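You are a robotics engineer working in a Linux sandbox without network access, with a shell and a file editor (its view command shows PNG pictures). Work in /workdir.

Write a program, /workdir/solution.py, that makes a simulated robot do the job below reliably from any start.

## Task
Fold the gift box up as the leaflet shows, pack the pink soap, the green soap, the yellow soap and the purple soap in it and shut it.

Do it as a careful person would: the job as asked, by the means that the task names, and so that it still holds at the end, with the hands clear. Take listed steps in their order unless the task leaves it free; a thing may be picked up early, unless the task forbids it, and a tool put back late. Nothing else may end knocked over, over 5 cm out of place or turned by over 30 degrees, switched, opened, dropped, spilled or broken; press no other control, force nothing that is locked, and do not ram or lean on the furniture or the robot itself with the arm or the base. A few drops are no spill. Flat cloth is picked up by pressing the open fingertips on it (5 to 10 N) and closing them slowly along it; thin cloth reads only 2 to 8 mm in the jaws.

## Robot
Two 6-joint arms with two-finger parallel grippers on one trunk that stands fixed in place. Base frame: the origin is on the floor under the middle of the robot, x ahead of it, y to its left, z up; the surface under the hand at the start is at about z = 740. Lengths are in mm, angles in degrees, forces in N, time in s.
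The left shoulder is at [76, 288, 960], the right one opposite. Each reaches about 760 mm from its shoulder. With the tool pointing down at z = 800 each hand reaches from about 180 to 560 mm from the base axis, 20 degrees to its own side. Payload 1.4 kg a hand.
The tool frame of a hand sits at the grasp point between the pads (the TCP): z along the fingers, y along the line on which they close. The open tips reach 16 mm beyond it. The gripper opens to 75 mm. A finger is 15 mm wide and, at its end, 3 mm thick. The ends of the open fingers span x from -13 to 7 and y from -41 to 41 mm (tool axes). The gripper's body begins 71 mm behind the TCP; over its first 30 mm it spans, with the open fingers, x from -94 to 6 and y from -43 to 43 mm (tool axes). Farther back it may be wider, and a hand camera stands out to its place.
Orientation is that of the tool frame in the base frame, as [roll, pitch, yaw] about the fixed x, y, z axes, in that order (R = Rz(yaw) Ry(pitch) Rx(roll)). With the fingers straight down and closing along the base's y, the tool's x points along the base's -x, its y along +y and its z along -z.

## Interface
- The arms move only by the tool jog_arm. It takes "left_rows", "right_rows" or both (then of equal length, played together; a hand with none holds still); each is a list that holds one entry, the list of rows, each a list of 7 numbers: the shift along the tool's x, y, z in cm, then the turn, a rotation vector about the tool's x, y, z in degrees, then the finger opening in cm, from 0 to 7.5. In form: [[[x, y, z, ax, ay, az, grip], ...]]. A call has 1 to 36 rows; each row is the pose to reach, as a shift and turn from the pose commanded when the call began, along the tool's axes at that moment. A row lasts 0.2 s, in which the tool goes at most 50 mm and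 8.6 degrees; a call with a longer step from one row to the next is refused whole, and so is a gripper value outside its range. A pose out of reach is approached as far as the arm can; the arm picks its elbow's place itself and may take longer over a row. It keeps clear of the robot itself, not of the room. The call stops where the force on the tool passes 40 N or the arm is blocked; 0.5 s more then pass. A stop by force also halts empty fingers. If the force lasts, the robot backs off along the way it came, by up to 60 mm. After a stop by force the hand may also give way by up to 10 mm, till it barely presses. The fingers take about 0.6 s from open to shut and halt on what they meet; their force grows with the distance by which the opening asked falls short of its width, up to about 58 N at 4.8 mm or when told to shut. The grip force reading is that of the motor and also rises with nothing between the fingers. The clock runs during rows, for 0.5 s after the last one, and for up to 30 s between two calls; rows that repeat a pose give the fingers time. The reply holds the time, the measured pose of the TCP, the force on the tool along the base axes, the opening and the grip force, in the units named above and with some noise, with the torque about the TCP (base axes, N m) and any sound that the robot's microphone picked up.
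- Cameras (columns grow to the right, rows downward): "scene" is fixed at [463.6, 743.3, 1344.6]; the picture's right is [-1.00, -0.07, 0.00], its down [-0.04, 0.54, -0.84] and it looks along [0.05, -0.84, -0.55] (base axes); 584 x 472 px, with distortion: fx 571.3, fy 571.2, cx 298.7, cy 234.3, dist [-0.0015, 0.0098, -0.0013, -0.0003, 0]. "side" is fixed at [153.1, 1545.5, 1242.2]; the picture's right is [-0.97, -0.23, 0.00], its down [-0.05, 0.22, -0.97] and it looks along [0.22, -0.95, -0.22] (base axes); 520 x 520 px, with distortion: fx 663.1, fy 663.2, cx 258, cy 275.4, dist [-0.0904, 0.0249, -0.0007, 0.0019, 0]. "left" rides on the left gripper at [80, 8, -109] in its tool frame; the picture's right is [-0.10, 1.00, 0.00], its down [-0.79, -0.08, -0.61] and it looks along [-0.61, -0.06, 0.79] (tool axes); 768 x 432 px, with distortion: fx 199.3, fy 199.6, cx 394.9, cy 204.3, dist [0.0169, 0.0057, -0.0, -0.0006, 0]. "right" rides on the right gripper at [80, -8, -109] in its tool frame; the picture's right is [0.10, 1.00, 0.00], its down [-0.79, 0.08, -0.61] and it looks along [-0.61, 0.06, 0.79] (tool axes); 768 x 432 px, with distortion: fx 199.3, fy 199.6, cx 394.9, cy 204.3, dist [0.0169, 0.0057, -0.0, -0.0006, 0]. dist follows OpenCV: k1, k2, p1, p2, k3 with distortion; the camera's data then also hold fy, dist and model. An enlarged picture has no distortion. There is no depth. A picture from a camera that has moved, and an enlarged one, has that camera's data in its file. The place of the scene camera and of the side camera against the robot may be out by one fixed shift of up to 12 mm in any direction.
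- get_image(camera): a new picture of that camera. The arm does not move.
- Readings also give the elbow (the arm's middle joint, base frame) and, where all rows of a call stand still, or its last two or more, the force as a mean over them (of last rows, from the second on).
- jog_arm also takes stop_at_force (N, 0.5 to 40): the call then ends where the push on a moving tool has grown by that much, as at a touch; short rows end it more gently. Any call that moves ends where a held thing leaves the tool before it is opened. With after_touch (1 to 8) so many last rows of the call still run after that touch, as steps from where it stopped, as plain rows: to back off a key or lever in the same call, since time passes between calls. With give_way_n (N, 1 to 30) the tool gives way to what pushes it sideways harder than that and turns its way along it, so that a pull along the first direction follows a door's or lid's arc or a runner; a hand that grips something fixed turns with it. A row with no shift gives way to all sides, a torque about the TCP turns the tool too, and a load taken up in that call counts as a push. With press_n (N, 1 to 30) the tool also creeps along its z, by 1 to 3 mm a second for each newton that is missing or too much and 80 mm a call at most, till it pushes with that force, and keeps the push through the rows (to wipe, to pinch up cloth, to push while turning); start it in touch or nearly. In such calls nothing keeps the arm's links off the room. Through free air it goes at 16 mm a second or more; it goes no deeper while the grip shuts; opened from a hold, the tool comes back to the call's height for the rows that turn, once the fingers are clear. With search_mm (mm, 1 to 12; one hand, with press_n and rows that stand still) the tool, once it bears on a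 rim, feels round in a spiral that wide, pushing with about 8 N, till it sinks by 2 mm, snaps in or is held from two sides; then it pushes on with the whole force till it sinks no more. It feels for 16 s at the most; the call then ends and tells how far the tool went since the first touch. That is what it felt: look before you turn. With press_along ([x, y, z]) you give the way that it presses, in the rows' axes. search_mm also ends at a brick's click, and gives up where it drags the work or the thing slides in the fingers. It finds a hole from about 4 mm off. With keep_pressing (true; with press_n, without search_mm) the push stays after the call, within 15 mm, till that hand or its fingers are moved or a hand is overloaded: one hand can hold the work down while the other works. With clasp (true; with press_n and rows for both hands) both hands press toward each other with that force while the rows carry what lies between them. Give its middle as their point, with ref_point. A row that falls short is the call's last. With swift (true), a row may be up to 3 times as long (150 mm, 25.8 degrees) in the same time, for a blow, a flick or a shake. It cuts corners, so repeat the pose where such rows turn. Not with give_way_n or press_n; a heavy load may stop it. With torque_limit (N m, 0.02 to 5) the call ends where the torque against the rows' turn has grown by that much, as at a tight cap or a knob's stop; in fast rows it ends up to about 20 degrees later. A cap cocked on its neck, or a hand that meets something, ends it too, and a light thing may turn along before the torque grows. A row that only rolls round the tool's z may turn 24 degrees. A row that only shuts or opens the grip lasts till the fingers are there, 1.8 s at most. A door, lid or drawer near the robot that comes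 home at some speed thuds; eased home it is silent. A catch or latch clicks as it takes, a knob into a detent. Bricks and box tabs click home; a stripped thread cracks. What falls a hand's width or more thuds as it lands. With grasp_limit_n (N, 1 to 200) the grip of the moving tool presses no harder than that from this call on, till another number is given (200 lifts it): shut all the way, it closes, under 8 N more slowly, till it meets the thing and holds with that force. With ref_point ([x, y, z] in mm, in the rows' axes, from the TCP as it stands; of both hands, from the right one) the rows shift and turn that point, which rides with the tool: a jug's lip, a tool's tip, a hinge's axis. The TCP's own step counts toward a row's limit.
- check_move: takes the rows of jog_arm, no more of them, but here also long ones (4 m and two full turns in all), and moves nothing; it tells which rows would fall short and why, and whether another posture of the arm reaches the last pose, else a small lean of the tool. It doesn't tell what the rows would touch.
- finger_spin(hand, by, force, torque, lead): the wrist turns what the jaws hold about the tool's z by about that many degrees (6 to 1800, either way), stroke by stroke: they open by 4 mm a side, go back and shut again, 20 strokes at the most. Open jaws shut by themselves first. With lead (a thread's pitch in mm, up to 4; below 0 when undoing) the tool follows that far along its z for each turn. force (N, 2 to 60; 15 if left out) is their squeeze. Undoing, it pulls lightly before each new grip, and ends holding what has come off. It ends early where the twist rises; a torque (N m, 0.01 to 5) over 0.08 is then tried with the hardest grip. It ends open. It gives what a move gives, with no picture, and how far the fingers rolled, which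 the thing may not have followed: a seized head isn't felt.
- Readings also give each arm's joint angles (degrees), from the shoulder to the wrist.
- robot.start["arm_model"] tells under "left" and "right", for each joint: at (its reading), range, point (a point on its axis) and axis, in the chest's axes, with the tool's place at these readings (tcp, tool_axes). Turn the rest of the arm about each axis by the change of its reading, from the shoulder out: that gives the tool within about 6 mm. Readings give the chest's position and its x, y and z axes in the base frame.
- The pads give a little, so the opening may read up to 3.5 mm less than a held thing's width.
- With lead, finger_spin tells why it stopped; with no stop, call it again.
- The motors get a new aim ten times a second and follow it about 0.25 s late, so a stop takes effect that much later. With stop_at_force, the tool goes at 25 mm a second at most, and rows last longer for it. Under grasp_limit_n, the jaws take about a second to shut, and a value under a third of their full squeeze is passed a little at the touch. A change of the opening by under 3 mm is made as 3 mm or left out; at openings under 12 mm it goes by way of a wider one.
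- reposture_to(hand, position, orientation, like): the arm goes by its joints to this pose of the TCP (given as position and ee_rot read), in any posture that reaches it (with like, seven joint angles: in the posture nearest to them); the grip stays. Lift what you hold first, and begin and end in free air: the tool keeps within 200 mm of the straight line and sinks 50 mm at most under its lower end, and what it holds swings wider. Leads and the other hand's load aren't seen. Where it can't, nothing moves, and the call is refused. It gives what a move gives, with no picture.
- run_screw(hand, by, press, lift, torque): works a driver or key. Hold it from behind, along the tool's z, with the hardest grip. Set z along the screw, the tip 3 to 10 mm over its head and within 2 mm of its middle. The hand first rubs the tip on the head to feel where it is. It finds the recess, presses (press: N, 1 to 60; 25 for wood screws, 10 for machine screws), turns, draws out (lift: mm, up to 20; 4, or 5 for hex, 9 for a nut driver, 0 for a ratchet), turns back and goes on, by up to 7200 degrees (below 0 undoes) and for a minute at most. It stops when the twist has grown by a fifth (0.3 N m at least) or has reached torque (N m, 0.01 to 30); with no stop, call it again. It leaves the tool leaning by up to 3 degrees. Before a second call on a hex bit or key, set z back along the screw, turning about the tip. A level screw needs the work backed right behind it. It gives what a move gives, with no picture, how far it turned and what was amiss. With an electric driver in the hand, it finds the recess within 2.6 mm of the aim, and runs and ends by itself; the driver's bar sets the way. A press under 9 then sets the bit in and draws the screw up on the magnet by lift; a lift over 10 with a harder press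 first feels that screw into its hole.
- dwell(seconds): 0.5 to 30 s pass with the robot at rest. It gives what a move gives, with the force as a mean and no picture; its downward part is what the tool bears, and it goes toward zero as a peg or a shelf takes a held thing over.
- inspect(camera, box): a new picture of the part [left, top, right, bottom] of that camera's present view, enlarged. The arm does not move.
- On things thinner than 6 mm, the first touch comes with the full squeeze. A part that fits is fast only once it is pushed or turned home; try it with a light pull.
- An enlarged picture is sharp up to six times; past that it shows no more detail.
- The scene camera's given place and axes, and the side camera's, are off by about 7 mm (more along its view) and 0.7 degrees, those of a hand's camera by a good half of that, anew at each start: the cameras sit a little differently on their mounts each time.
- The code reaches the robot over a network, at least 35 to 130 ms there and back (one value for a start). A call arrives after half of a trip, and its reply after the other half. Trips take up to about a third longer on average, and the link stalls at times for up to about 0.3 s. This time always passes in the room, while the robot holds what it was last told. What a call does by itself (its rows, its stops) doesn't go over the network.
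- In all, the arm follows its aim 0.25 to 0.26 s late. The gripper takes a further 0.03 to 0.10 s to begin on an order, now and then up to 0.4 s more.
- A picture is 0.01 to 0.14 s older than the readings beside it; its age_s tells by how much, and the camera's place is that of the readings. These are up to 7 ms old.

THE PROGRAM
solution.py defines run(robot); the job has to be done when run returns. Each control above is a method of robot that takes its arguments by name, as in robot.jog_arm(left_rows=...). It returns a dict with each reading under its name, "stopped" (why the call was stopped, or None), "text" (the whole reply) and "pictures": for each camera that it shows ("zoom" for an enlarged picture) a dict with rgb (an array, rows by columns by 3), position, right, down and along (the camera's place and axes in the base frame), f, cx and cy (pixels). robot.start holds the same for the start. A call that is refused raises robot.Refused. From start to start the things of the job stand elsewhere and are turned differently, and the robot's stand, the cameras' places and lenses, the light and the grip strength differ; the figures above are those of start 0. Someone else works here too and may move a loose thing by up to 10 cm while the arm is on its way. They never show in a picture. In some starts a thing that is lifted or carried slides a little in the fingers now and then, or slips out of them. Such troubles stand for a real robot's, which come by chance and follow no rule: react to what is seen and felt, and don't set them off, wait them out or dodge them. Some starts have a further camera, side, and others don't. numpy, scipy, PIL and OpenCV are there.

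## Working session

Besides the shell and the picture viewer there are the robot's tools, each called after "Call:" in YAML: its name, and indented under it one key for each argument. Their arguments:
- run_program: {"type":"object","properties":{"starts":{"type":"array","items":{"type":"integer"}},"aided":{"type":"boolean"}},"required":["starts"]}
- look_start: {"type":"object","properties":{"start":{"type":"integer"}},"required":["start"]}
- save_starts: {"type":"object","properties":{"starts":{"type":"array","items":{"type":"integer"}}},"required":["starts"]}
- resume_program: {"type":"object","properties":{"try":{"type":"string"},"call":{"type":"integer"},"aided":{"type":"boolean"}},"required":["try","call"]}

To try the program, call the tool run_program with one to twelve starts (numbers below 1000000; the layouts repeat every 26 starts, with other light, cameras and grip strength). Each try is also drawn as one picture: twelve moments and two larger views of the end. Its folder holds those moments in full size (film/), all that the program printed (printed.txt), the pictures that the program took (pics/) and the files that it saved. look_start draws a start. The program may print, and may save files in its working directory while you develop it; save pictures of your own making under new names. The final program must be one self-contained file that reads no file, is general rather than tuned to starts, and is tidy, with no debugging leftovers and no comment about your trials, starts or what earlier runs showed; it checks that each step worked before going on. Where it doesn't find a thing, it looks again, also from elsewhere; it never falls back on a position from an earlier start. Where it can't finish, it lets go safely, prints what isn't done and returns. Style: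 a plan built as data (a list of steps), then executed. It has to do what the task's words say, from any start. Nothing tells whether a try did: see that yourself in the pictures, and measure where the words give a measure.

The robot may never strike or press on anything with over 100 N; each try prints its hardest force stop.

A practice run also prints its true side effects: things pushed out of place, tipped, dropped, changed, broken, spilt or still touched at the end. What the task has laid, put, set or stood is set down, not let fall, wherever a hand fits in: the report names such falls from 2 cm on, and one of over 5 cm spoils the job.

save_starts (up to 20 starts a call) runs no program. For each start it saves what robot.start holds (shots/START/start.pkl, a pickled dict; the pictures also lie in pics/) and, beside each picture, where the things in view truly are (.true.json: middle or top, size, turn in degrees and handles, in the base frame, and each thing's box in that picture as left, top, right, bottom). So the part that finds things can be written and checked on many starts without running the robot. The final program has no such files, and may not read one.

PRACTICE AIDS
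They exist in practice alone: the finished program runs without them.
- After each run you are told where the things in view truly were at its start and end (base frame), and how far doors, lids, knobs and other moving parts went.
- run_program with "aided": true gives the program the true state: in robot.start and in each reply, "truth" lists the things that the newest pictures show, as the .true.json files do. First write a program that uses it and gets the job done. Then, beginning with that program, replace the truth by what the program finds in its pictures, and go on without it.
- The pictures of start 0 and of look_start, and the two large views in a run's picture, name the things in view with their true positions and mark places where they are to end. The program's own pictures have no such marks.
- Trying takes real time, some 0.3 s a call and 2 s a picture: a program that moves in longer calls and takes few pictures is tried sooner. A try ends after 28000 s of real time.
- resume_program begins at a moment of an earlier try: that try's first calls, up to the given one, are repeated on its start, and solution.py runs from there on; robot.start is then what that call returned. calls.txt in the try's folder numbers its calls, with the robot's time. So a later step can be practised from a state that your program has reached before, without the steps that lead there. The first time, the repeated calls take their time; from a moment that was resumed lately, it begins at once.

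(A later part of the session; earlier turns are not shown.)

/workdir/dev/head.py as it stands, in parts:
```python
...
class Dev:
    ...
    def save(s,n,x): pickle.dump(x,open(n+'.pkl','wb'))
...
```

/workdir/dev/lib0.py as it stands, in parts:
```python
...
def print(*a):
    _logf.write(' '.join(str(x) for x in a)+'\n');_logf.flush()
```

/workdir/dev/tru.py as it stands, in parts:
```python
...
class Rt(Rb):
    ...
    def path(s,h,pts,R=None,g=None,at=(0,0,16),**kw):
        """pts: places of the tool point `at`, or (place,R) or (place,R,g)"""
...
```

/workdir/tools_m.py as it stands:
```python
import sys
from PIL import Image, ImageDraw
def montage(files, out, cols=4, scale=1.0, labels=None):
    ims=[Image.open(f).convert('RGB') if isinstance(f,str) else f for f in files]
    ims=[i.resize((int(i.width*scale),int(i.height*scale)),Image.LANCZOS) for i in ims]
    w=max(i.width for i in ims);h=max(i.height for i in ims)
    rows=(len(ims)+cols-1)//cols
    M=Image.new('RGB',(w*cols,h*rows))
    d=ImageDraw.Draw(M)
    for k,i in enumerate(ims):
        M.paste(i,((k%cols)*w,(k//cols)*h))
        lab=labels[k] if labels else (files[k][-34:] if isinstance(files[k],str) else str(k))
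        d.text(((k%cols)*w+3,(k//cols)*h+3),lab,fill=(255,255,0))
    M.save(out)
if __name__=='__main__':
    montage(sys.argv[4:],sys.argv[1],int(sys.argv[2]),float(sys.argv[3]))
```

```bash
cd /workdir; cat src/z_plan.py src/f_work.py
```

```text
# ---------------------------------------------------------------- the plan

# The stages come in this order. A step that comes up again is only done again if its fold has sagged.
PLAN = [
    [Pinch(name, along=0, length=48.2, squeeze=13.5, over=142, rest=74)
     for name in ('left side', 'right side')],
    [Ear(name, over=152, rest=75) for name in ('left front ear', 'right front ear')]
    + [Ear(name, over=165, rest=75) for name in ('left back ear', 'right back ear')],
    [FrontWall()],
    [Roll(), Lock()],
    [Pinch(name, along=180, length=40.3, squeeze=12, over=162, rest=86)
     for name in ('left wing', 'right wing')],
    [Pinch('flap', along=0, length=40.3, squeeze=16.5, over=104, rest=51)],
    [Ear(name, over=160, rest=86) for name in ('left back ear', 'right back ear')],
    [BackWall()],
    [Pack('pink', (-40, -17)), Pack('green', (-16, 23)),
     Pack('yellow', (16, -17)), Pack('purple', (40, 23))],
    [BackWall(), Shut()],
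]
MOST_SETBACKS = 6


def attempt(work, step, choice):
    """Bring the hands up to the box, make sure that it still lies so, and do the step."""
    planned = work.box
    hands = [Hand(work, arm, way) for arm, way in choice]
    work.park(*(work.arms if len(hands) == 2 else [work.other(hands[0].arm)]))
    step.fetch(work, *hands)
    [dev.log('  way', hand.arm.name, [d for d in hand.way.detail if np.isscalar(d)], 'cost', float(hand.way.cost), 'rating', rating(work, hand.arm, hand.way, work.box.pose[None])) for hand in hands]  #D
    goals = {hand.arm: hand.way.aims[0].placed(*hand.frame) for hand in hands}
    for arm in work.lower_first(goals):
        if arm in goals:
            work.travel(arm, goals[arm])
    if not work.look(moving_on=False) and work.setbacks[step] < 3:
        raise Setback('the box cannot be made out between the hands')
    if work.box.distance(planned) > 20:
        raise Setback('the box is not where it was')
    hands = [Hand(work, arm, way) for arm, way in choice]
    for hand in hands:
        hand.follow(hand.way.aims[0])
        work.settle(hand.arm)
    step.act(work, *hands)
    work.tries[step] += 1
    if len(hands) == 2:
        work.park(*work.arms)
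    step.check(work)


def next_move(work, steps, later):
    """One of the steps and how to do it, or else a slide toward a place where one can be done."""
    if steps[0].in_turn:
        steps, later = steps[:1], steps[1:] + later
    for step in steps:
        step.prepare(work)
        least = DOABLE + 2 * min(work.setbacks[step], 2)
        if choice := best_ways(work, step, work.box.pose, least):
            return step, choice
    for step in later:
        step.prepare(work)
    turning = max(work.box.angles['left side'], work.box.angles['right side']) > 55
    for least in (GOOD, FAIR, DOABLE + 0.3):
        if leg := first_leg(work, steps, later, Slide(turning), least):
            arm, way, poses = leg
            return Slide(turning, poses), [(arm, way)]
    for step in steps:
        if choice := best_ways(work, step, work.box.pose, 0.5):
            return step, choice
    raise Setback('there is no good place for the box')


def complete(work, stage, next_stage=()):
    """Work at a stage until the pictures show all its steps done."""
    for _ in range(15 * len(stage)):
        steps = [step for step in stage if not step.done(work)]
        if not steps:
            return
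        step = steps[0]
        if work.tries[step] >= step.most_tries or work.setbacks[step] >= MOST_SETBACKS:
            break
        try:
            step, choice = next_move(work, steps, [step for step in next_stage if not step.done(work)])
            dev.step(work, step)  #D
            attempt(work, step, choice)
        except Setback as setback:
            dev.log('SETBACK', setback)  #D
            print(f'A try to {step} was broken off: {setback}.')
            work.setbacks[step if step in stage else steps[0]] += 1
            work.withdraw()
            step.check(work)
    raise Stuck(f'it did not work to {step}')


def run(robot):
    dev.take(robot.start.get('truth'))  #D
    work, left = Workplace(robot), list(PLAN)
    try:
        work.get_ready()
        while left:
            dev.mark(work, len(PLAN) - len(left))  #D
            complete(work, *left[:2])
            left.pop(0)
    except Exception as trouble:
        import traceback; dev.log('STUCK', trouble, traceback.format_exc())  #D
        undone = [str(step) for stage in left for step in stage if not (work.box and step.done(work))]
        print(f'Stopped: {trouble}. Not done:', ', '.join(dict.fromkeys(undone)))
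    else:
        print('The box is folded, packed and shut.')
    work.withdraw()


# ---------------------------------------------------------------- looking and getting about

FLAT = dict.fromkeys(NAMES, 0.0)
ROUGH, CALIBRATED = (12, 3.0), (1.5, 0.2)  # the slack of a hand's camera
PARKING = [vec(out, *reach, lean, roll) for out in (-60, -40, -22)  # joint angles
           for reach in ((10, 92, 68), (-14, 118, 66)) for lean in (90, 115)
           for roll in range(-90, 91, 45)]


class Sighting:
    """Where a hand's camera was seen to be against the blank, and what the joints read."""

    def __init__(self, arm, view, pose, information):
        self.arm, self.joints = arm, arm.joints
        self.picture, self.balls = view.picture, view.balls
        self.eye, self.axes, self.pose = view.eye, view.axes, pose
        spread = np.linalg.inv(information + np.eye(6) / 100) + np.diag([0.4] * 3 + [0.01] * 3)
        self.whiten = np.linalg.inv(np.linalg.cholesky(spread))

    def miss(self, pose):
        """By how many standard deviations the arm's model misses it if the blank lies so."""
        eye, axes = self.arm.true_camera(self.joints)
        (origin, turn), (seen_origin, seen_turn) = placement(pose), placement(self.pose)
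        back = seen_turn @ turn.T
        return self.whiten @ np.r_[seen_origin + back @ (eye - origin) - self.eye,
                                   rotation_vector(back @ axes @ self.axes.T)]

    def view(self):
        """The picture, from where the arm's model now puts the camera."""
        return View(self.picture, *self.arm.true_camera(self.joints), self.balls, CALIBRATED)


class Workplace(Body):
    """The robot, with what it knows of the box and the table."""

    def __init__(self, robot):
        super().__init__(robot)
        pictures = robot.start['pictures']
        self.lenses = {name: {**picture, 'rgb': picture['rgb'][..., :0]}
                       for name, picture in pictures.items()}
        self.scene, self.scene_slack = camera_pose(pictures['scene']), (7, 0.7)
        self.hand_slack = ROUGH
        self.box = self.table = None
        self.doubts = []  # other shapes that the box may have, as long as the pictures leave doubt
        self.soaps = {}  # where the top of each soap was last seen
        self.packed = {}  # where in the box frame those lie that are within its walls
        self.borrowed = {}  # from where an arm has taken the soap that it holds
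        self.parked = set()
        self.tries, self.setbacks = Counter(), Counter()

    def camera(self, arm=None, aim=None):
        """The scene camera, or an arm's camera as it stands or would stand at an aim."""
        if not arm:
            return Camera(self.lenses['scene'], *self.scene)
        joints = arm.joints_at(aim)[0] if aim else arm.joints
        return Camera(self.lenses[arm.name], *arm.true_camera(joints))

    def view(self, arm=None, points=None):
        """A picture from an arm's or the scene camera, framing some points if it sees them."""
        camera = self.camera(arm)
        balls = np.vstack([each.balls(each.actual().but(gap=each.gap)) for each in self.arms])
        low, high = ZERO[:2], camera.size
        if points is not None:
            pixels = camera.pixels(points[camera.sees(points, balls)])
            if len(pixels) < 0.08 * len(points):
                return None
            margin = 15 + 0.12 * np.ptp(pixels, axis=0).max()
            low, high = np.maximum(pixels.min(0) - margin, 0), np.minimum(pixels.max(0) + margin, high)
        reply = self.robot.inspect(camera=arm.name if arm else 'scene',
                                   box=[int(edge) for edge in (*low, *high)])
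        picture = reply['pictures']['zoom']
        if arm:
            view = View(picture, *arm.true_camera(arm.joints_behind(picture)), balls, self.hand_slack)
        else:
            view = View(picture, *self.scene, balls, self.scene_slack)
        dev.view(self, view, arm, picture, balls)  #D
        return view

    def views(self, points=None):
        return [view for arm in (None, *self.arms) if (view := self.view(arm, points))]

    def box_points(self):
        return np.vstack([box.points() for box in (self.box, *self.doubts)])

    def clearance(self, arm, aim):
        """How far an arm at an aim stays from the other, its limits, the box and all around."""
        other, balls = self.other(arm), arm.balls(aim, PADDING)
        gaps = [apart(balls, other.balls(other.aim, PADDING)) - 8, 8 * (arm.spare(aim) + 2)]
        if self.table:
            gaps.append(self.table.clearance(balls[:, :3], balls[:, 3]).min())
            gaps.append(apart(balls, np.pad(self.box_points(), ((0, 0), (0, 1)))))
        return min(gaps)

    def route(self, arm, goal):
        """A way over to a goal that is as clear of everything as its ends allow, or None."""
        def clearance(way):
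            halves = [start.toward(end, 0.5) for start, end in zip(way[:-2], way[1:-1])]
            return min(self.clearance(arm, aim) for aim in way[:-1] + halves)

        options = []
        for height in (60, 85, 120, 160, 210, 260):
            way = arm.arc(goal, height)
            options.append((clearance(way), way))
            if options[-1][0] > 20:
                break
        room, way = max(options, key=lambda option: option[0])
        return way if room > min(0, self.clearance(arm, arm.aim), self.clearance(arm, goal)) - 6 else None

    def travel(self, arm, *goals):
        """Take a hand over to the first goal to which it has a free way, and gently down."""
        way = next(filter(None, (self.route(arm, goal) for goal in goals)), None)
        if not way:
            raise Setback(f'the {arm.name} hand has no free way')
        self.parked.discard(arm.name)
        *way, goal = way
        parts = np.linspace(0, 1, 2 + int(norm(way[-1].point - goal.point) / 14))
        self.move({arm: way + [way[-1].toward(goal, part) for part in parts]}, step=40, turn=7.5)

    def lower_first(self, goals):
        """The arms by the room that they have above them, at their goals or where they are."""
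        def headroom(arm):
            own, others = (goals.get(each, each.aim) for each in (arm, self.other(arm)))
            return apart(arm.balls(own.shifted(80 * UP)), self.other(arm).balls(others))

        return sorted(self.arms, key=headroom)

    def park(self, *arms):
        """Put arms aside where they hide least from the scene camera and see most themselves."""
        points = self.box_points() if self.box else MAP[45:75:4, 90:150:4].reshape(-1, 3)

        def merit(arm, aim):
            balls = arm.balls(aim)
            return (2 * self.camera().sees(points, balls).mean()
                    + self.camera(arm, aim).sees(points, balls).mean()
                    + min(self.clearance(arm, aim), 40) / 10)

        for arm in self.lower_first({})[::-1]:
            if arm in arms and arm.name not in self.parked:
                self.travel(arm, *sorted(map(arm.aim_at, PARKING), key=lambda aim: -merit(arm, aim))[:30])
                self.parked.add(arm.name)

    def withdraw(self):
        """Let go of whatever the hands touch and put the arms aside, as far as that goes."""
        for arm in self.arms:
            with suppress(Setback):
                self.put_back(arm)
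            with suppress(Setback):
                if self.table and arm.name not in self.parked:
                    self.let_go(arm, min(75, arm.gap + 25))
        for arm in self.arms * 2:
            with suppress(Setback):
                self.park(arm)

    def viewpoints(self, arm, points, count, seed=0):
        """Unlike poses from which a hand's camera sees the points well, in a short round."""
        poses = []
        for values in np.random.default_rng(seed).uniform(
                [280, -250, 805, 0, 0, 0], [580, 450, 920, 360, 35, 360], (2000, 6)):
            aim = Aim(values[:3], leaning(*values[3:]), 75)
            if arm.spare(aim) > 8 and self.clearance(arm, aim) > 35:
                camera = self.camera(arm, aim)
                seen = camera.sees(points, arm.balls(aim)).mean()
                poses.append((seen - norm(camera.eye - points.mean(0)) / 700, arm.joints_at(aim)[0]))
        poses = [joints for _, joints in sorted(poses, key=lambda pose: -pose[0])[:6 * count]]
        chosen = [arm.joints]
        for _ in range(min(count, len(poses))):
            distances = norm((np.array(poses)[:, None] - chosen) * [2, 1.5, 1.5, 1.5, 1.5, 0.5])
            chosen.append(poses.pop(distances.min(1).argmax()))
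        here, aims = chosen.pop(0), []
        while chosen:
            here = chosen.pop(abs(np.array(chosen) - here).max(1).argmin())
            aims.append(arm.aim_at(here))
        return aims

    def look_from_elsewhere(self, points, seed):
        arm = min(self.arms, key=lambda arm: norm(arm.base - points.mean(0)))
        self.park(self.other(arm))
        for aim in self.viewpoints(arm, points, 1, seed):
            self.travel(arm, aim)

    def look(self, *loose, moving_on=True):
        """Bring the box's model up to date; loose lists the folds that it may now have.

        If the pictures leave doubt, the hands make room and look from other sides.
        """
        for attempt in range(6):
            views = self.views(self.box_points() if attempt < 3 else None)
            box, lead = tracked(self.box, views, loose)
            if lead < 0 and attempt > 1:
                box, lead = tracked(searched(self.box.angles, views)[0], views, loose)
            sure = lead > max(3, 9 - 2 * attempt)
            dev.looked(self, box, sure, views, loose)  #D
            if sure or not moving_on:
                self.box, self.doubts = box, []
                return sure
            self.doubts = [box]
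            if len(self.parked) < 2 and not attempt:
                self.park(*self.arms)
            else:
                self.look_from_elsewhere(self.box_points(), attempt)
        raise Stuck('the box cannot be made out')

    def spot_soaps(self, middle, reach):
        """Note the soaps that show round a place, as the nearest camera sees them."""
        found = {}
        for view in sorted(self.views(square(middle, reach, 10).reshape(-1, 3)),
                           key=lambda view: -norm(view.eye[:2] - middle[:2])):
            found.update(soaps_in(view, middle, reach))
        origin, axes = placement(self.box.pose)
        for colour, top in found.items():
            self.soaps[colour], self.packed[colour] = top, ((top - origin) @ axes)[:2]
            if (abs(self.packed[colour] - [0, 2]) > [83, 54]).any():
                del self.packed[colour]
        dev.spotted(self, found)  #D
        return found

    def find_soap(self, colour):
        """Look for a soap where it is likely to be, then all over the table, then from elsewhere."""
        tiles = MAP[25:125:25, 25:175:25].reshape(-1, 3)
        tiles = tiles[self.table.footing(tiles) > -60]
        in_box = placement(self.box.pose)[0]

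        def likely():
            others = [top for name, top in self.soaps.items() if name not in self.packed]
            return self.soaps.get(colour, np.mean(others or [in_box], axis=0))

        for attempt, target in enumerate([None, None, None, in_box, *tiles[::2]]):
            place = likely()
            squares = [(place, 55), *((tile, 110) for tile in tiles[norm(tiles - place).argsort()])]
            if any(colour in self.spot_soaps(*each) for each in squares):
                return
            if len(self.parked) < 2 and not attempt:
                self.park(*self.arms)
            else:
                target = likely() if target is None else target
                self.look_from_elsewhere(square(target, 70, 10).reshape(-1, 3), attempt)
        raise Stuck(f'the {colour} soap is nowhere to be seen')

    def holds_soap(self, arm):
        return arm.name in self.borrowed and abs(arm.gap - 2 * SOAP_RADIUS) < 7

    def take_up(self, arm, aim):
        self.borrowed[arm.name] = aim
        arm.aim = aim
        self.move({arm: [aim] * 6}, grasp_limit_n=14)
        dev.soap('gripped', self, arm)  #D
        self.move({arm: [arm.lifted(aim, 65)]})
        if not self.holds_soap(arm):
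            raise Setback('there is no soap between the fingers')

    def set_down(self, arm, aim, leeway=np.inf):
        self.move({arm: [aim.shifted(UP * 12)]})
        self.move({arm: [aim] * 2}, step=5)
        dev.soap('lowered', self, arm)  #D
        if arm.actual(TIP).point[2] > aim.point[2] + leeway:
            raise Setback('something is under the soap')
        del self.borrowed[arm.name]
        self.move({arm: [aim.but(gap=RELEASING)] * 2}, grasp_limit_n=200)
        self.move({arm: [arm.lifted(arm.aim, 85)]})

    def put_back(self, arm):
        """Set a soap that is still in the hand down where it came from."""
        if self.holds_soap(arm):
            aim = self.borrowed[arm.name]
            arm.aim = arm.aim.but(point=arm.actual(TIP).point, at=TIP, gap=HOLDING)
            self.travel(arm, arm.lifted(aim, 60))
            self.settle(arm)
            self.set_down(arm, aim)
        self.borrowed.pop(arm.name, None)

    def survey(self):
        """Find the flat blank and chart the table around it."""
        views = self.views()
        box, _ = refined(searched(FLAT, views)[0], views, COARSE)
        due, shown = support(box, views)
        if shown.sum() < max(100, 0.5 * due.sum()):
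            self.parked.clear()
            self.park(*self.arms)
            raise Setback('the blank is not in sight')
        self.box, self.table = box, Table(views, box)

    def sightings(self, arm):
        """Look at the blank from many sides; each view gives the camera's place against it."""
        found = []
        for aim in self.viewpoints(arm, self.box.points(), 12):
            try:
                self.travel(arm, aim)
            except Setback:
                continue
            view = self.view(arm)
            swivel(view, self.box)
            box, information = refined(self.box, [view], COARSE)
            due, shown = support(box, [view])
            if shown.sum() > max(80, 0.65 * due.sum()):
                found.append(Sighting(arm, view, box.pose, information))
        self.park(arm)
        if len(found) < 6:
            raise Setback(f'the {arm.name} camera saw the blank too seldom')
        return found

    def calibrate(self):
        """Find the errors of both arms and of the scene camera from pictures of the blank."""
        def misses(values):
            for arm, errors in zip(self.arms, values[3:].reshape(2, 4, 6)):
                arm.offset, arm.sag, arm.mount, arm.foot = USUAL_ERRORS + ERROR_SPREAD * errors
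            pose = self.box.pose + values[:3]
            return np.r_[values[3:], np.ravel([sighting.miss(pose) for sighting in found])]

        self.survey()
        self.park(*self.arms)
        found = self.sightings(self.arms[0]) + self.sightings(self.arms[1])
        values = least_squares(misses, np.zeros(51), loss='soft_l1', f_scale=2).x
        good = norm(misses(values)[48:].reshape(-1, 6)) < 6
        dev.log('calibrated', self.box.pose + values[:3] - dev.truth_pose(), len(found), np.sort(norm(misses(values)[48:].reshape(-1, 6)))[[len(found) // 2, -3, -2, -1]], 'worst', abs(values[3:]).max(), abs(values[3:]).argmax())  #D
        found = list(itertools.compress(found, good))
        values = least_squares(misses, values).x
        misses(values)
        for arm in self.arms:
            arm.aim = arm.actual()
        if np.count_nonzero(~good) > 2:
            raise Setback('the blank has moved meanwhile')
        self.box, self.hand_slack = Box(self.box.pose + values[:3], FLAT), CALIBRATED
        self.calibrate_scene()
        self.table = Table(itertools.chain(map(Sighting.view, found), self.views()), self.box)

    def get_ready(self):
        for _ in range(3):
            with suppress(Setback):
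                return self.calibrate()
        raise Stuck('the blank cannot be made out')

    def calibrate_scene(self):
        """Fit the scene camera to the blank, from its given pose or else from one swivelled onto it."""
        for far_off in (False, True):
            view = self.view(None, self.box.points())
            if not view:
                return
            if far_off:
                swivel(view, self.box)
            refined(self.box, [view], COARSE, pose_slack=0.01)
            due, shown = support(self.box, [view])
            dev.log('scene', view.eye - self.scene[0], due.sum(), shown.sum())  #D
            if shown.sum() > max(100, 0.62 * due.sum()):
                self.scene, self.scene_slack = (view.eye, view.axes), (1.0, 0.05)
                return
```

```bash
cd /workdir; python3 - <<'E'
from PIL import Image, ImageDraw
import glob,os
ims=[]
for s in range(184,194):
    fs=sorted(glob.glob(f'runs/077_start{s}/pics/*_zoom.png'),key=lambda f:int(os.path.basename(f).split('_')[0]))
    im=Image.open(fs[-3]).convert('RGB'); im.thumbnail((400,330))
    ImageDraw.Draw(im).text((4,4),str(s),fill=(255,255,0))
    ims.append(im)
o=Image.new('RGB',(400*4,330*3))
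for i,im in enumerate(ims): o.paste(im,(i%4*400,i//4*330))
o.save('tmp/ends.png')
E
```

```text
(no output)
```

View /workdir/tmp/ends.png

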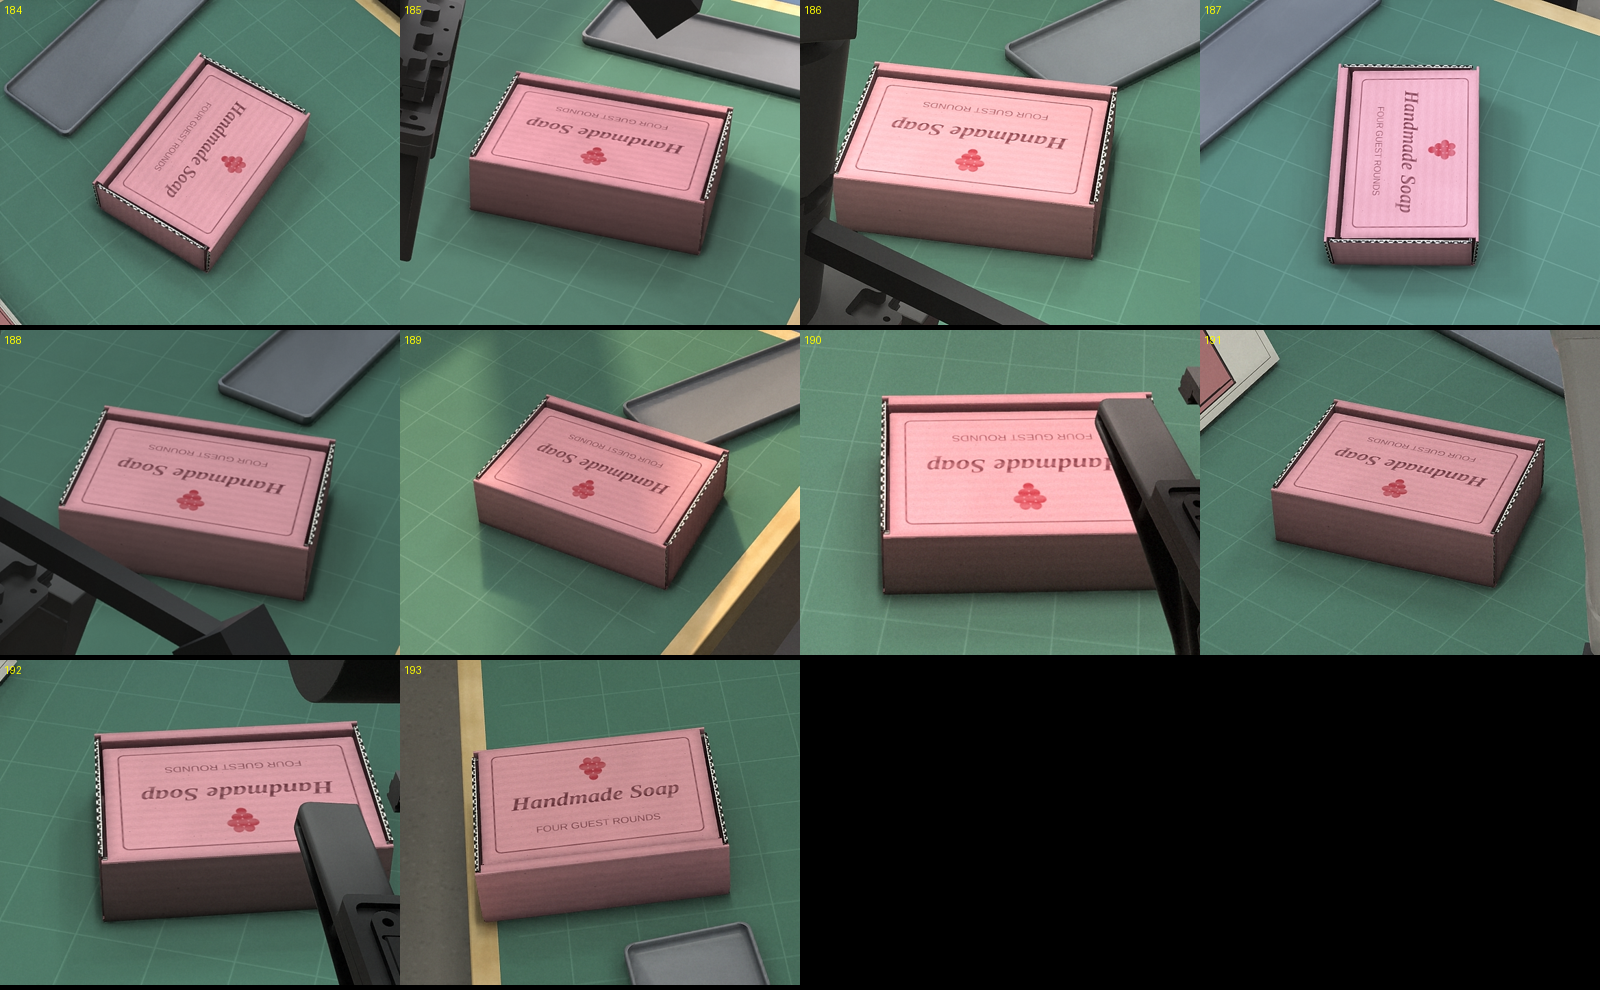

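```bash
cd /workdir; cat src/d_vision.py; cat tmp/cal141.py tmp/off.py
```

```text
# ---------------------------------------------------------------- seeing the box

EVERY_EDGE = np.ones(len(EDGE_PANEL), bool)
CORNERS = np.vstack(OUTLINES)
CORNER_PANEL = np.repeat(np.arange(len(NAMES)), [len(outline) for outline in OUTLINES])
CORNER_STARTS = np.cumsum([len(outline) for outline in OUTLINES])[:-1]
COARSE, FINE = (30, 20, 12, 8, 5, 3, 2), (10, 7, 5, 3, 2)  # how far off edges are sought, in turn
SHRINK = 3  # silhouettes are compared in pictures this much smaller


def camera_pose(picture):
    u, _, v = np.linalg.svd(np.stack([picture[key] for key in ('right', 'down', 'along')], 1))
    return vec(*picture['position']), u @ v


def sample(image, pixels, outside=0):
    grid = np.asarray(pixels, np.float32)
    values = cv2.remap(image, grid.reshape(-1, 1, 2) if grid.ndim == 2 else grid, None,
                       cv2.INTER_LINEAR, borderValue=outside)
    return values.reshape(grid.shape[:-1] + image.shape[2:])


class Camera:
    """A pinhole camera at a place in the base frame."""

    def __init__(self, picture, eye, axes):
        self.eye, self.axes = eye, axes
        self.focal = picture['f']
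        self.centre = vec(picture['cx'], picture['cy'])
        self.size = vec(*picture['rgb'].shape[1::-1])

    def depth(self, points):
        return (points - self.eye) @ self.axes[:, 2]

    def pixels(self, points):
        local = (points - self.eye) @ self.axes
        flat = local[..., :2] / np.maximum(local[..., 2:], 10)
        return np.clip(flat * self.focal + self.centre, -9000, 9000)

    def covers(self, points):
        pixels = self.pixels(points)
        return (self.depth(points) > 20) & ((pixels > 2) & (pixels < self.size - 3)).all(-1)

    def sees(self, points, balls):
        """Which points lie in the picture and behind none of the balls."""
        rays, middles = points - self.eye, balls[:, :3] - self.eye
        along = rays / norm(rays)[:, None] @ middles.T
        behind = (along > 0) & (norm(middles) ** 2 - along ** 2 < (balls[:, 3] + 5) ** 2)
        behind &= (norm(middles) > 1.5 * balls[:, 3]) & (along < norm(rays)[:, None])
        return self.covers(points) & ~behind.any(1)


class View(Camera):
    """An enlarged picture with the robot masked out.

    slack is by how many mm and degrees its camera may lie off the given place.
    """

    def __init__(self, picture, eye, axes, balls, slack):
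        super().__init__(picture, eye, axes)
        self.picture, self.balls, self.slack = picture, balls, np.repeat(slack, 3)
        self.rgb = cv2.GaussianBlur(picture['rgb'].astype(np.float32), (0, 0), 0.7)
        self.clear = (picture['rgb'].max(2) > 0).astype(np.float32)
        self.mask_out(balls)
        red, green, blue = np.moveaxis(self.rgb, 2, 0)
        glare = np.clip((red - 232) / 16, 0, 1) * np.clip((blue - green + 6) / 5, 0, 1)
        red = red + glare * np.maximum(1.22 * green - red, 0)
        level = cv2.blur(cv2.dilate(red, np.ones((9, 9), np.uint8)), (5, 5)) + 25
        self.shades = np.dstack([np.maximum((red - green) / level, -0.06), red / level,
                                 cv2.erode(self.clear, np.ones((3, 3), np.uint8))])
        pink = (red - green - np.maximum(green - blue, 0)) / (red + 25)
        self.pink = cv2.resize(np.clip((pink - 0.06) / 0.06, -1, 1) * self.clear, None,
                               fx=1 / SHRINK, fy=1 / SHRINK, interpolation=cv2.INTER_AREA)

    def mask_out(self, balls):
        turn = np.radians(np.arange(0, 360, 30))[:, None]
        for *middle, radius in balls:
            ray = middle - self.eye
            if norm(ray) > 1.5 * radius and self.depth(vec(*middle)) > -radius / 2:
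                x, y, _ = tool_axes(ray, self.axes @ vec(0.8, 0.6, 0)).T
                rim = self.pixels(middle + (1.1 * radius + 3) * (np.cos(turn) * x + np.sin(turn) * y))
                cv2.fillConvexPoly(self.clear, cv2.convexHull(rim.astype(np.int32)), 0)

    def silhouette(self, panels):
        axes, origins = panels
        corners = np.einsum('nij,nj->ni', axes[CORNER_PANEL], CORNERS) + origins[CORNER_PANEL]
        pixels = np.rint(((self.pixels(corners) + 0.5) / SHRINK - 0.5) * 8).astype(np.int32)
        mask = np.zeros(self.pink.shape, np.uint8)
        for outline in np.split(pixels, CORNER_STARTS):
            cv2.fillPoly(mask, [outline], 1, shift=3)
        return mask

    def overlap(self, panels):
        """The pink less the other area within the box's outline, in units of 150 square mm."""
        pixel = SHRINK * (self.eye[2] - TABLE) / max(0.5, -self.axes[2, 2]) / self.focal
        return self.pink[self.silhouette(panels) > 0].sum() * pixel ** 2 / 150

    def hidden(self, panels, points, own):
        axes, origins = panels
        eye = np.einsum('kji,kj->ki', axes, self.eye - origins)[:, None]
        rays = (points - self.eye) @ axes
        part = (np.sign(eye[..., 2]) * CARD / 2 - eye[..., 2]) / (rays[..., 2] + 1e-9)
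        panel = np.arange(len(NAMES))[:, None]
        covers = panel_at(eye + rays * part[..., None]) == panel
        before = (part > 0) & (part < 1 - 2.5 / norm(points - self.eye))
        return (covers & before & (panel != own)).any(0)

    def edges(self, panels, chosen, reach, steps):
        """Look for the chosen edges of the box within `reach` mm of where they should be.

        For each edge point in sight this gives its index, its place, the direction across it,
        the pixels per mm there, and how far off and how clearly an edge shows.
        """
        axes, origins = panels
        height = ((self.eye - origins) * axes[:, :, 2]).sum(1)
        face = np.sign(height)
        crease = EDGE_NEIGHBOUR >= 0
        index = np.flatnonzero(chosen & (~crease | (face[EDGE_PANEL] < face[EDGE_NEIGHBOUR])))
        panel = EDGE_PANEL[index]
        flat = EDGE_POINT[index] + EDGE_OUT[index] * crease[index, None] * 0.8
        flat[:, 2] = face[panel] * CARD / 2
        points = np.einsum('nij,nj->ni', axes[panel], flat) + origins[panel]
        out = np.einsum('nij,nj->ni', axes[panel], EDGE_OUT[index])
        across = np.cross(points - self.eye, np.cross(axes[panel, :, 2], out))
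        across *= (np.sign((across * out).sum(1)) / norm(across))[:, None]
        pixels, normals = self.pixels(points), across @ self.axes[:, :2] / self.focal
        scale = 1 / (np.maximum(self.depth(points), 1) * norm(normals) + 1e-9)
        normals /= norm(normals)[:, None] + 1e-9
        keep = self.covers(points) & (abs(height[panel]) > 0.12 * norm(points - self.eye))
        if keep.any():
            keep[keep] = sample(self.clear, pixels[keep]) > 0.99
            keep[keep] = ~self.hidden(panels, points[keep], panel[keep])
        if reach > 7 and keep.any():
            beyond = pixels[keep, None] + (normals * scale[:, None])[keep, None] * [[6], [reach]]
            keep[keep] = ~sample(self.silhouette(panels), beyond / SHRINK).any(1)
        if not keep.any():
            return None
        pixels, normals, scale = pixels[keep, None], normals[keep, None], scale[keep]
        span = np.maximum(reach * scale, 1.5)[:, None]
        places = np.linspace(-1, 1, 2 * steps + 1)
        half = np.maximum(1.0, span / steps)
        inner, outer = (sample(self.shades, pixels + normals * (span * places + d)[..., None])
                        for d in (-half, half))
        fall = inner - outer
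        strength = np.maximum(fall[..., 0], 0.35 * abs(fall[..., 1]))
        strength *= (inner[..., 0] > 0.06) & (np.minimum(inner[..., 2], outer[..., 2]) > 0.99)
        best = (strength * (1 - 0.15 * places ** 2)).argmax(1)
        clarity = np.minimum(strength[np.arange(len(best)), best] / 0.11, 1)
        return index[keep], points[keep], across[keep], scale, places[best] * span[:, 0] / scale, clarity


def likeness(box, views, chosen=EVERY_EDGE):
    """How well the pictures bear a box out, by its outline and by the chosen edges."""
    panels, total = box.panels(), 0.0
    for view in views:
        total += view.overlap(panels)
        found = view.edges(panels, chosen, 1.6, 2) if chosen.any() else None
        if found:
            total += (found[-1] - 0.4).sum()
    return total


def support(box, views):
    """For each panel, how many of its edge points should be in sight and how many show."""
    due, shown = np.zeros((2, len(NAMES)))
    for view in views:
        found = view.edges(box.panels(), EVERY_EDGE, 1.6, 3)
        if found:
            np.add.at(due, EDGE_PANEL[found[0]], 1)
            np.add.at(shown, EDGE_PANEL[found[0]], found[-1] > 0.55)
    return due, shown


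def climbed(value, start, scale):
    """The nearest maximum of a function of three numbers, by steps that begin at their scale."""
    moves = np.vstack([np.diag(scale), -np.diag(scale)])
    best, step = value(start), 1.0
    while step > 0.1:
        values = [value(start + move * step) for move in moves]
        if max(values) > best:
            start, best = start + moves[np.argmax(values)] * step, max(values)
        else:
            step /= 2
    return start


def slid(box, views):
    """Slide and turn a box until its outline covers the most pink."""
    def value(pose):
        moved = Box(pose, box.angles)
        return likeness(moved, views, ~EVERY_EDGE) - 0.1 * moved.distance(box)

    return Box(climbed(value, box.pose, [24, 24, 9.6]), box.angles)


def swivel(view, box):
    """Turn the camera of a view until the box's outline covers the most pink."""
    axes, panels = view.axes, box.panels()

    def value(turn):
        view.axes = axes @ rot(turn)
        return view.pink[view.silhouette(panels) > 0].sum() - 3 * norm(turn)

    view.axes = axes @ rot(climbed(value, ZERO, [3, 3, 3]))


def searched(angles, views):
    """The likeliest places of a box anywhere on the table."""
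    boxes = [Box(vec(*pose), angles) for pose in itertools.product(
        range(260, 720, 65), range(-150, 450, 65), range(-180, 180, 30))]
    boxes.sort(key=lambda box: -likeness(box, views, ~EVERY_EDGE))
    boxes = [slid(box, views) for box in boxes[:10]]
    return sorted(boxes, key=lambda box: -likeness(box, views, ~EVERY_EDGE))


def edges_of(names):
    """The edges that move with any of these creases."""
    return MOVED_BY[:, [INDEX[name] for name in names]].any(1)[EDGE_PANEL]


def refined(box, views, reaches, pose_slack=30.0, chosen=EVERY_EDGE):
    """Fit the box, and each camera within its slack, to the edges in the pictures.

    Creases that have never been folded stay flat. The cameras are moved in place.
    Also gives the information matrix of the last camera.
    """
    count = 3 + len(NAMES)
    slack = np.concatenate([[pose_slack] * 3, [5 if box.angles[name] else 1e-6 for name in NAMES],
                            *(view.slack for view in views)])
    total = np.zeros(len(slack))
    for reach in reaches:
        axes, origins = panels = box.panels()
        hinge_axes = np.einsum('kij,kj->ki', axes, CREASE_AXES) * np.pi / 180
        hinges = np.einsum('kij,kj->ki', axes, CREASE_POINTS) + origins
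        rows, misses, noises = [np.zeros((0, len(slack)))], [[]], [[]]
        for k, view in enumerate(views):
            found = view.edges(panels, chosen, reach, 14)
            if found:
                index, points, across, scale, miss, _ = (part[found[-1] > 0.5] for part in found)
                row = np.zeros((len(index), len(slack)))
                row[:, :2] = across[:, :2]
                row[:, 2] = np.cross(points - origins[0], across)[:, 2] * np.pi / 180
                swing = np.cross(hinge_axes, points[:, None] - hinges)
                row[:, 3:count] = (swing * across[:, None]).sum(2) * MOVED_BY[EDGE_PANEL[index]]
                row[:, count + 6 * k:][:, :6] = -np.c_[
                    across, np.cross(points - view.eye, across) * np.pi / 180]
                rows.append(row)
                misses.append(miss)
                noises.append(np.hypot(0.4 / scale, 0.2 + reach / 8))
        rows, misses, noises = map(np.concatenate, (rows, misses, noises))
        change = np.zeros(len(slack))
        for width in (4, 2.5, 2):
            weights = 1 / (1 + ((misses - rows @ change) / noises / width) ** 2) ** 2 / noises ** 2 / 4
            information = rows.T @ (rows * weights[:, None])
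            change = np.linalg.solve(information + np.diag(slack ** -2.0),
                                     rows.T @ (weights * misses) - total / slack ** 2)
        total += change
        box = Box(box.pose + change[:3], {name: box.angles[name] and box.angles[name] + turn
                                          for name, turn in zip(NAMES, change[3:])})
        for view, shift in zip(views, change[count:].reshape(-1, 6)):
            view.eye, view.axes = view.eye + shift[:3], rot(shift[3:]) @ view.axes
    return box, information[-6:, -6:]


def any_angle(name):
    """All the folds that one crease may have."""
    return [{name: angle} for angle in np.arange(1, 131, 3.0)]


def swept(box, views, folds):
    """Try some folds in turn. Also tells by how much the best beats all unlike it."""
    names, angles = list(folds[0]), np.array([list(fold.values()) for fold in folds])
    values = np.array([likeness(box.bent(fold), views, edges_of(names)) for fold in folds])
    values -= np.minimum(abs(angles - [box.angles[name] for name in names]).max(1) / 12, 3)
    best = values.argmax()
    return box.bent(folds[best]), values[best] - values[abs(angles - angles[best]).max(1) > 14].max()


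def tracked(box, views, loose):
    """Fit the box anew, with one out of each loose list of folds.

    Also tells by how much these folds beat the others; that is below 0 if nothing fits.
    """
    steady = ~edges_of([name for folds in loose for name in folds[0]])
    cameras = [(view.eye, view.axes) for view in views]
    for start, reaches in ((box, FINE), (slid(box, views), COARSE)):
        for view, camera in zip(views, cameras):
            view.eye, view.axes = camera
        found, _ = refined(start, views, reaches, chosen=steady)
        leads = []
        for folds in loose:
            found, lead = swept(found, views, folds)
            leads.append(lead)
        found, _ = refined(found, views, FINE[1:])
        due, shown = support(found, views)
        dev.fit = '%d %.2f %s' % (due.sum(), shown.sum() / max(1, due.sum()), np.round(leads).astype(int))  #D
        if shown.sum() > max(60, 0.55 * due.sum()):
            return found, min(leads, default=np.inf)
    return box, -1
exec(open('/workdir/tmp/off.py').read())
N=sys.argv[1];d='runs/075_start%s'%N
m=pics(d);st=pickle.load(open(f'shots/{N}/start.pkl','rb'))
class R: start=st
w=Workplace(R)
def setj(arm,p):
    arm.joints=arm.joints_behind(p);arm.aim=Aim(*arm.forward(arm.joints)[2:],arm.gap,ZERO);arm.aim=arm.actual()
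def mk(arm,p):
    balls=np.vstack([a.balls(a.actual().but(gap=a.gap)) for a in w.arms])
    return View(p,*arm.true_camera(arm.joints),balls,w.hand_slack) if arm else View(p,*w.scene,balls,w.scene_slack)
def group(ns):
    ps=[picture(m[n]) for n in ns]
    for a,p in zip(w.arms,ps[1:]): setj(a,p)
    return [mk(a,p) for a,p in zip((None,*w.arms),ps)]
V=group([1,2,3]);w.box,_=refined(searched(FLAT,V)[0],V,COARSE);print('first',w.box.pose)
found=[]
ns=[n for n in m if 4<n<56]
setj(w.arms[1],picture(m[59]))
for k,n in enumerate(ns):
    arm=w.arms[k>=12]
    if k==12:setj(w.arms[0],picture(m[58]))
    p=picture(m[n]);setj(arm,p);v=mk(arm,p);swivel(v,w.box);box,inf=refined(w.box,[v],COARSE);due,sh=support(box,[v])
    ok=sh.sum()>max(80,.65*due.sum());print(n,arm.name,arm.joints,due.sum(),sh.sum(),ok)
    if ok:found.append(Sighting(arm,v,box.pose,inf))
def misses(values):
    for arm, errors in zip(w.arms, values[3:].reshape(2, 4, 6)):
        arm.offset, arm.sag, arm.mount, arm.foot = USUAL_ERRORS + ERROR_SPREAD * errors
    pose = w.box.pose + values[:3]
    return np.r_[values[3:], np.ravel([s.miss(pose) for s in found])]
values = least_squares(misses, np.zeros(51), loss='soft_l1', f_scale=2).x
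e=norm(misses(values)[48:].reshape(-1, 6));print(e)
found=list(itertools.compress(found,e<6));values=least_squares(misses,values).x;misses(values)
print(values[3:].reshape(8,6))
w.box,w.hand_slack=Box(w.box.pose+values[:3],FLAT),CALIBRATED;print('cal',w.box.pose)
V=group([56,58,59]);v=V[0];refined(w.box,[v],COARSE,pose_slack=.01);due,sh=support(w.box,[v]);print('scene',v.eye-w.scene[0],due.sum(),sh.sum())
if sh.sum()>max(150,.6*due.sum()): w.scene,w.scene_slack=(v.eye,v.axes),(1.,.05)
A={**FLAT,'front wall':90,'wall top':84,'inner wall':97,'right side':88,'left side':88,'right front ear':82,'left front ear':82,'right back ear':89,'left back ear':89}
b=Box(vec(419,109,-27),A)
for a in w.arms:a.gap=0
for n0 in (415,451,455,462,466,473,477):
    V=group([n0,n0+1,n0+2]);c,lead=tracked(b,V,Roll.loose if n0 in(451,462,473) else ());print(n0,c.pose,lead,c.distance(b),dev.__dict__.get('fit'),w.arms[0].joints,{k:round(v) for k,v in c.angles.items() if v});b=c
    for k in range(3):
        V=group([n0,n0+1,n0+2]);c,_=refined(b,[V[k]],COARSE);print('     ',k,c.pose,[x.sum() for x in support(c,[V[k]])])
# helpers to refit pictures of an unaided run
exec(open('/workdir/tmp/pre2.py').read())
def pics(d):
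    calls=[l.split() for l in open(d+'/calls.txt')]
    ins=[int(c[0]) for c in calls if c[3]=='inspect']
    files=sorted(glob.glob(d+'/pics/*_zoom.png'),key=lambda f:int(f.split('/')[-1].split('_')[0]))
    return dict(zip(ins,files))
def picture(f):
    j=json.load(open(f[:-3]+'json'));j['rgb']=np.array(Image.open(f).convert('RGB'));return j
def views_of(d,ns):
    m=pics(d);st=start_of(d);arms=[Arm(n,st) for n in('left','right')];ps=[picture(m[n]) for n in ns];hand=[p for p in ps if p['position'][2]<1250]
    J=[a.joints_behind(p) for a,p in zip(arms,hand)] if len(hand)==2 else None
    out=[]
    balls=np.vstack([a.balls(Aim(*a.forward(j)[2:],40,ZERO)) for a,j in zip(arms,J)]) if J else np.zeros((0,4))
    k=0
    for p in ps:
        if p['position'][2]>1250: out.append(View(p,*camera_pose(p),balls,(7,.7)))
        else:
            out.append(View(p,*(arms[k].true_camera(J[k]) if J else camera_pose(p)),balls,ROUGH));k+=1
    return out
```

Call:
save_starts:
  starts: [183]

```text
shots/183: start.pkl, pics/000_scene.true.json, pics/000_right.true.json, pics/000_left.true.json, pics/000_side.true.json
```

```bash
cd /workdir; cat tmp/pre2.py; cat build.py; python3 - <<'E'
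calls=[l.split() for l in open('runs/077_start183/calls.txt')]
ins=[int(c[0]) for c in calls if c[3]=='inspect']
print(ins)
E
sed -n 50,64p runs/077_start183/calls.txt | cut -c1-200
```

```text
import glob,pickle,json,time,sys
class _D:
    def __getattr__(s,n): return lambda *a,**k:None
dev=_D()
for f in sorted(glob.glob('/workdir/src/[a-y]_*.py')): exec(compile(open(f).read(),f,'exec'))
np.set_printoptions(suppress=True,precision=1,linewidth=200)
sys.path.insert(0,'/workdir')
from tools_m import montage
from PIL import Image
def overlay(view,box,k=1):
    im=(255*(np.clip(view.rgb,0,255)/255)**.8).astype(np.uint8);im[view.clear<.5]=im[view.clear<.5]//2+np.array([0,0,70],np.uint8)
    im=cv2.resize(im,None,fx=k,fy=k)
    f=view.edges(box.panels(),EVERY_EDGE,1.6,3) if box is not None else None
    if f:
        for u,c in zip(view.pixels(f[1]),f[-1]): cv2.circle(im,tuple(np.round((u+.5)*k-.5).astype(int)),1,(0,255,0) if c>.55 else (255,0,0),-1)
    return Image.fromarray(im)
def truebox(truth):
    TN={'lid flap':'flap','right lid wing':'right wing','left lid wing':'left wing'}
    A={TN.get(t['name'][9:],t['name'][9:]):t['now'] for t in truth if 'now' in t and t['name'].startswith('gift')}
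    P=[vec(*t['centre'][:2],t['yaw']) for t in truth if t['name']=='gift box']
    return Box(P[0] if P else None,A)
def loadview(d,n):
    v=pickle.load(open(f'{d}/v{n:03d}.pkl','rb'));pic={**v['pic'],'rgb':cv2.imdecode(v['pic']['rgb'],1)}
    w=View(pic,v['eye'],v['axes'],v['balls'],v['slack']);w.meta=v;w.raw=pic['rgb'];return w
def hist(d):
    f=open(d+'/hist.pkl','rb');o=[]
    while 1:
        try:o.append(pickle.load(f))
        except EOFError:return o
def start_of(d): return pickle.load(open('/workdir/shots/%d/start.pkl'%(int(d.split('start')[1].split('_')[0].strip('/'))%26),'rb'))
TRUE={0:(457,23,77),1:(432,251,0),2:(391,85,-64),3:(444,163,23),4:(421,198,48),5:(440,179,-9),6:(402,166,21),7:(490,179,-90),8:(437,77,-89),9:(417,64,5),10:(470,127,79),11:(577,180,41),12:(432,240,-13),13:(454,32,5),14:(505,203,132),15:(499,68,-8),16:(532,185,-67),17:(481,248,95),18:(452,226,32),19:(477,80,-42),20:(494,29,-27),21:(415,97,-96),22:(401,130,-90),23:(475,98,102),24:(502,113,-23),25:(475,129,-21)}
#!/usr/bin/env python3
"""build.py final | build.py [-x dev/exp.py] [run mark]"""
import sys,glob,re,pickle,zlib,base64
a=sys.argv[1:];src=''.join(open(f).read() for f in sorted(glob.glob('/workdir/src/*.py')))
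if a==['final']:
    out=''.join(l for l in src.splitlines(True) if not l.rstrip().endswith('#D'))
else:
    exp=''
    if a[:1]==['-x']: exp=open(a[1]).read();a=a[2:]
    res='RES=None\n'
    if a:
        raws=[]
        for run,mark in zip(a[::2],a[1::2]):
            d=(glob.glob('/workdir/runs/'+run) or glob.glob('/workdir/runs/'+run+'*'))[0];raw=open(f'{d}/mark_{mark}.pkl','rb').read();clock=pickle.loads(zlib.decompress(raw))['clock']
            raws.append(base64.b85encode(raw));print(d,[l.strip() for l in open(d+'/calls.txt') if abs(float(l.split()[1])-clock)<.25])
        res='RES=%r\n'%raws
    out=open('/workdir/dev/head.py').read()+res+src+open('/workdir/dev/tail.py').read()+exp
open('/workdir/solution.py','w').write(out)
[1, 2, 3, 7, 9, 11, 13, 15, 17, 19, 21, 23, 25, 27, 29, 32, 34, 36, 38, 40, 42, 44, 46, 48, 50, 52, 54, 56, 57, 58, 59, 60, 62, 63, 64, 72, 73, 74, 76, 77, 78, 90, 91, 92, 94, 95, 96, 106, 107, 108, 110, 111, 112, 121, 122, 123, 125, 126, 127, 137, 138, 139, 141, 142, 143, 151, 152, 153, 155, 156, 157, 166, 167, 168, 170, 171, 172, 182, 183, 184, 186, 187, 188, 195, 196, 197, 201, 202, 203, 212, 213, 214, 217, 218, 219, 237, 238, 239, 242, 243, 244, 262, 263, 264, 267, 268, 269, 278, 279, 280, 283, 284, 285, 304, 305, 306, 308, 309, 310, 320, 321, 322, 326, 327, 328, 349, 350, 351, 354, 355, 356, 376, 377, 378, 380, 381, 382, 387, 388, 389, 391, 392, 393, 398, 399, 400, 402, 403, 404, 409, 410, 411, 413, 414, 415, 420, 421, 422, 424, 425, 426, 431, 432, 433, 435, 436, 437, 442, 443, 444]
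50 103.8 s inspect
51 106.0 s jog_arm
52 106.1 s inspect
53 109.6 s jog_arm
54 109.7 s inspect
55 115.0 s jog_arm
56 127.7 s inspect
57 127.8 s inspect
58 127.9 s inspect
59 128.1 s inspect
60 128.2 s inspect
61 133.1 s jog_arm
62 133.2 s inspect
63 133.2 s inspect
64 133.3 s inspect
```

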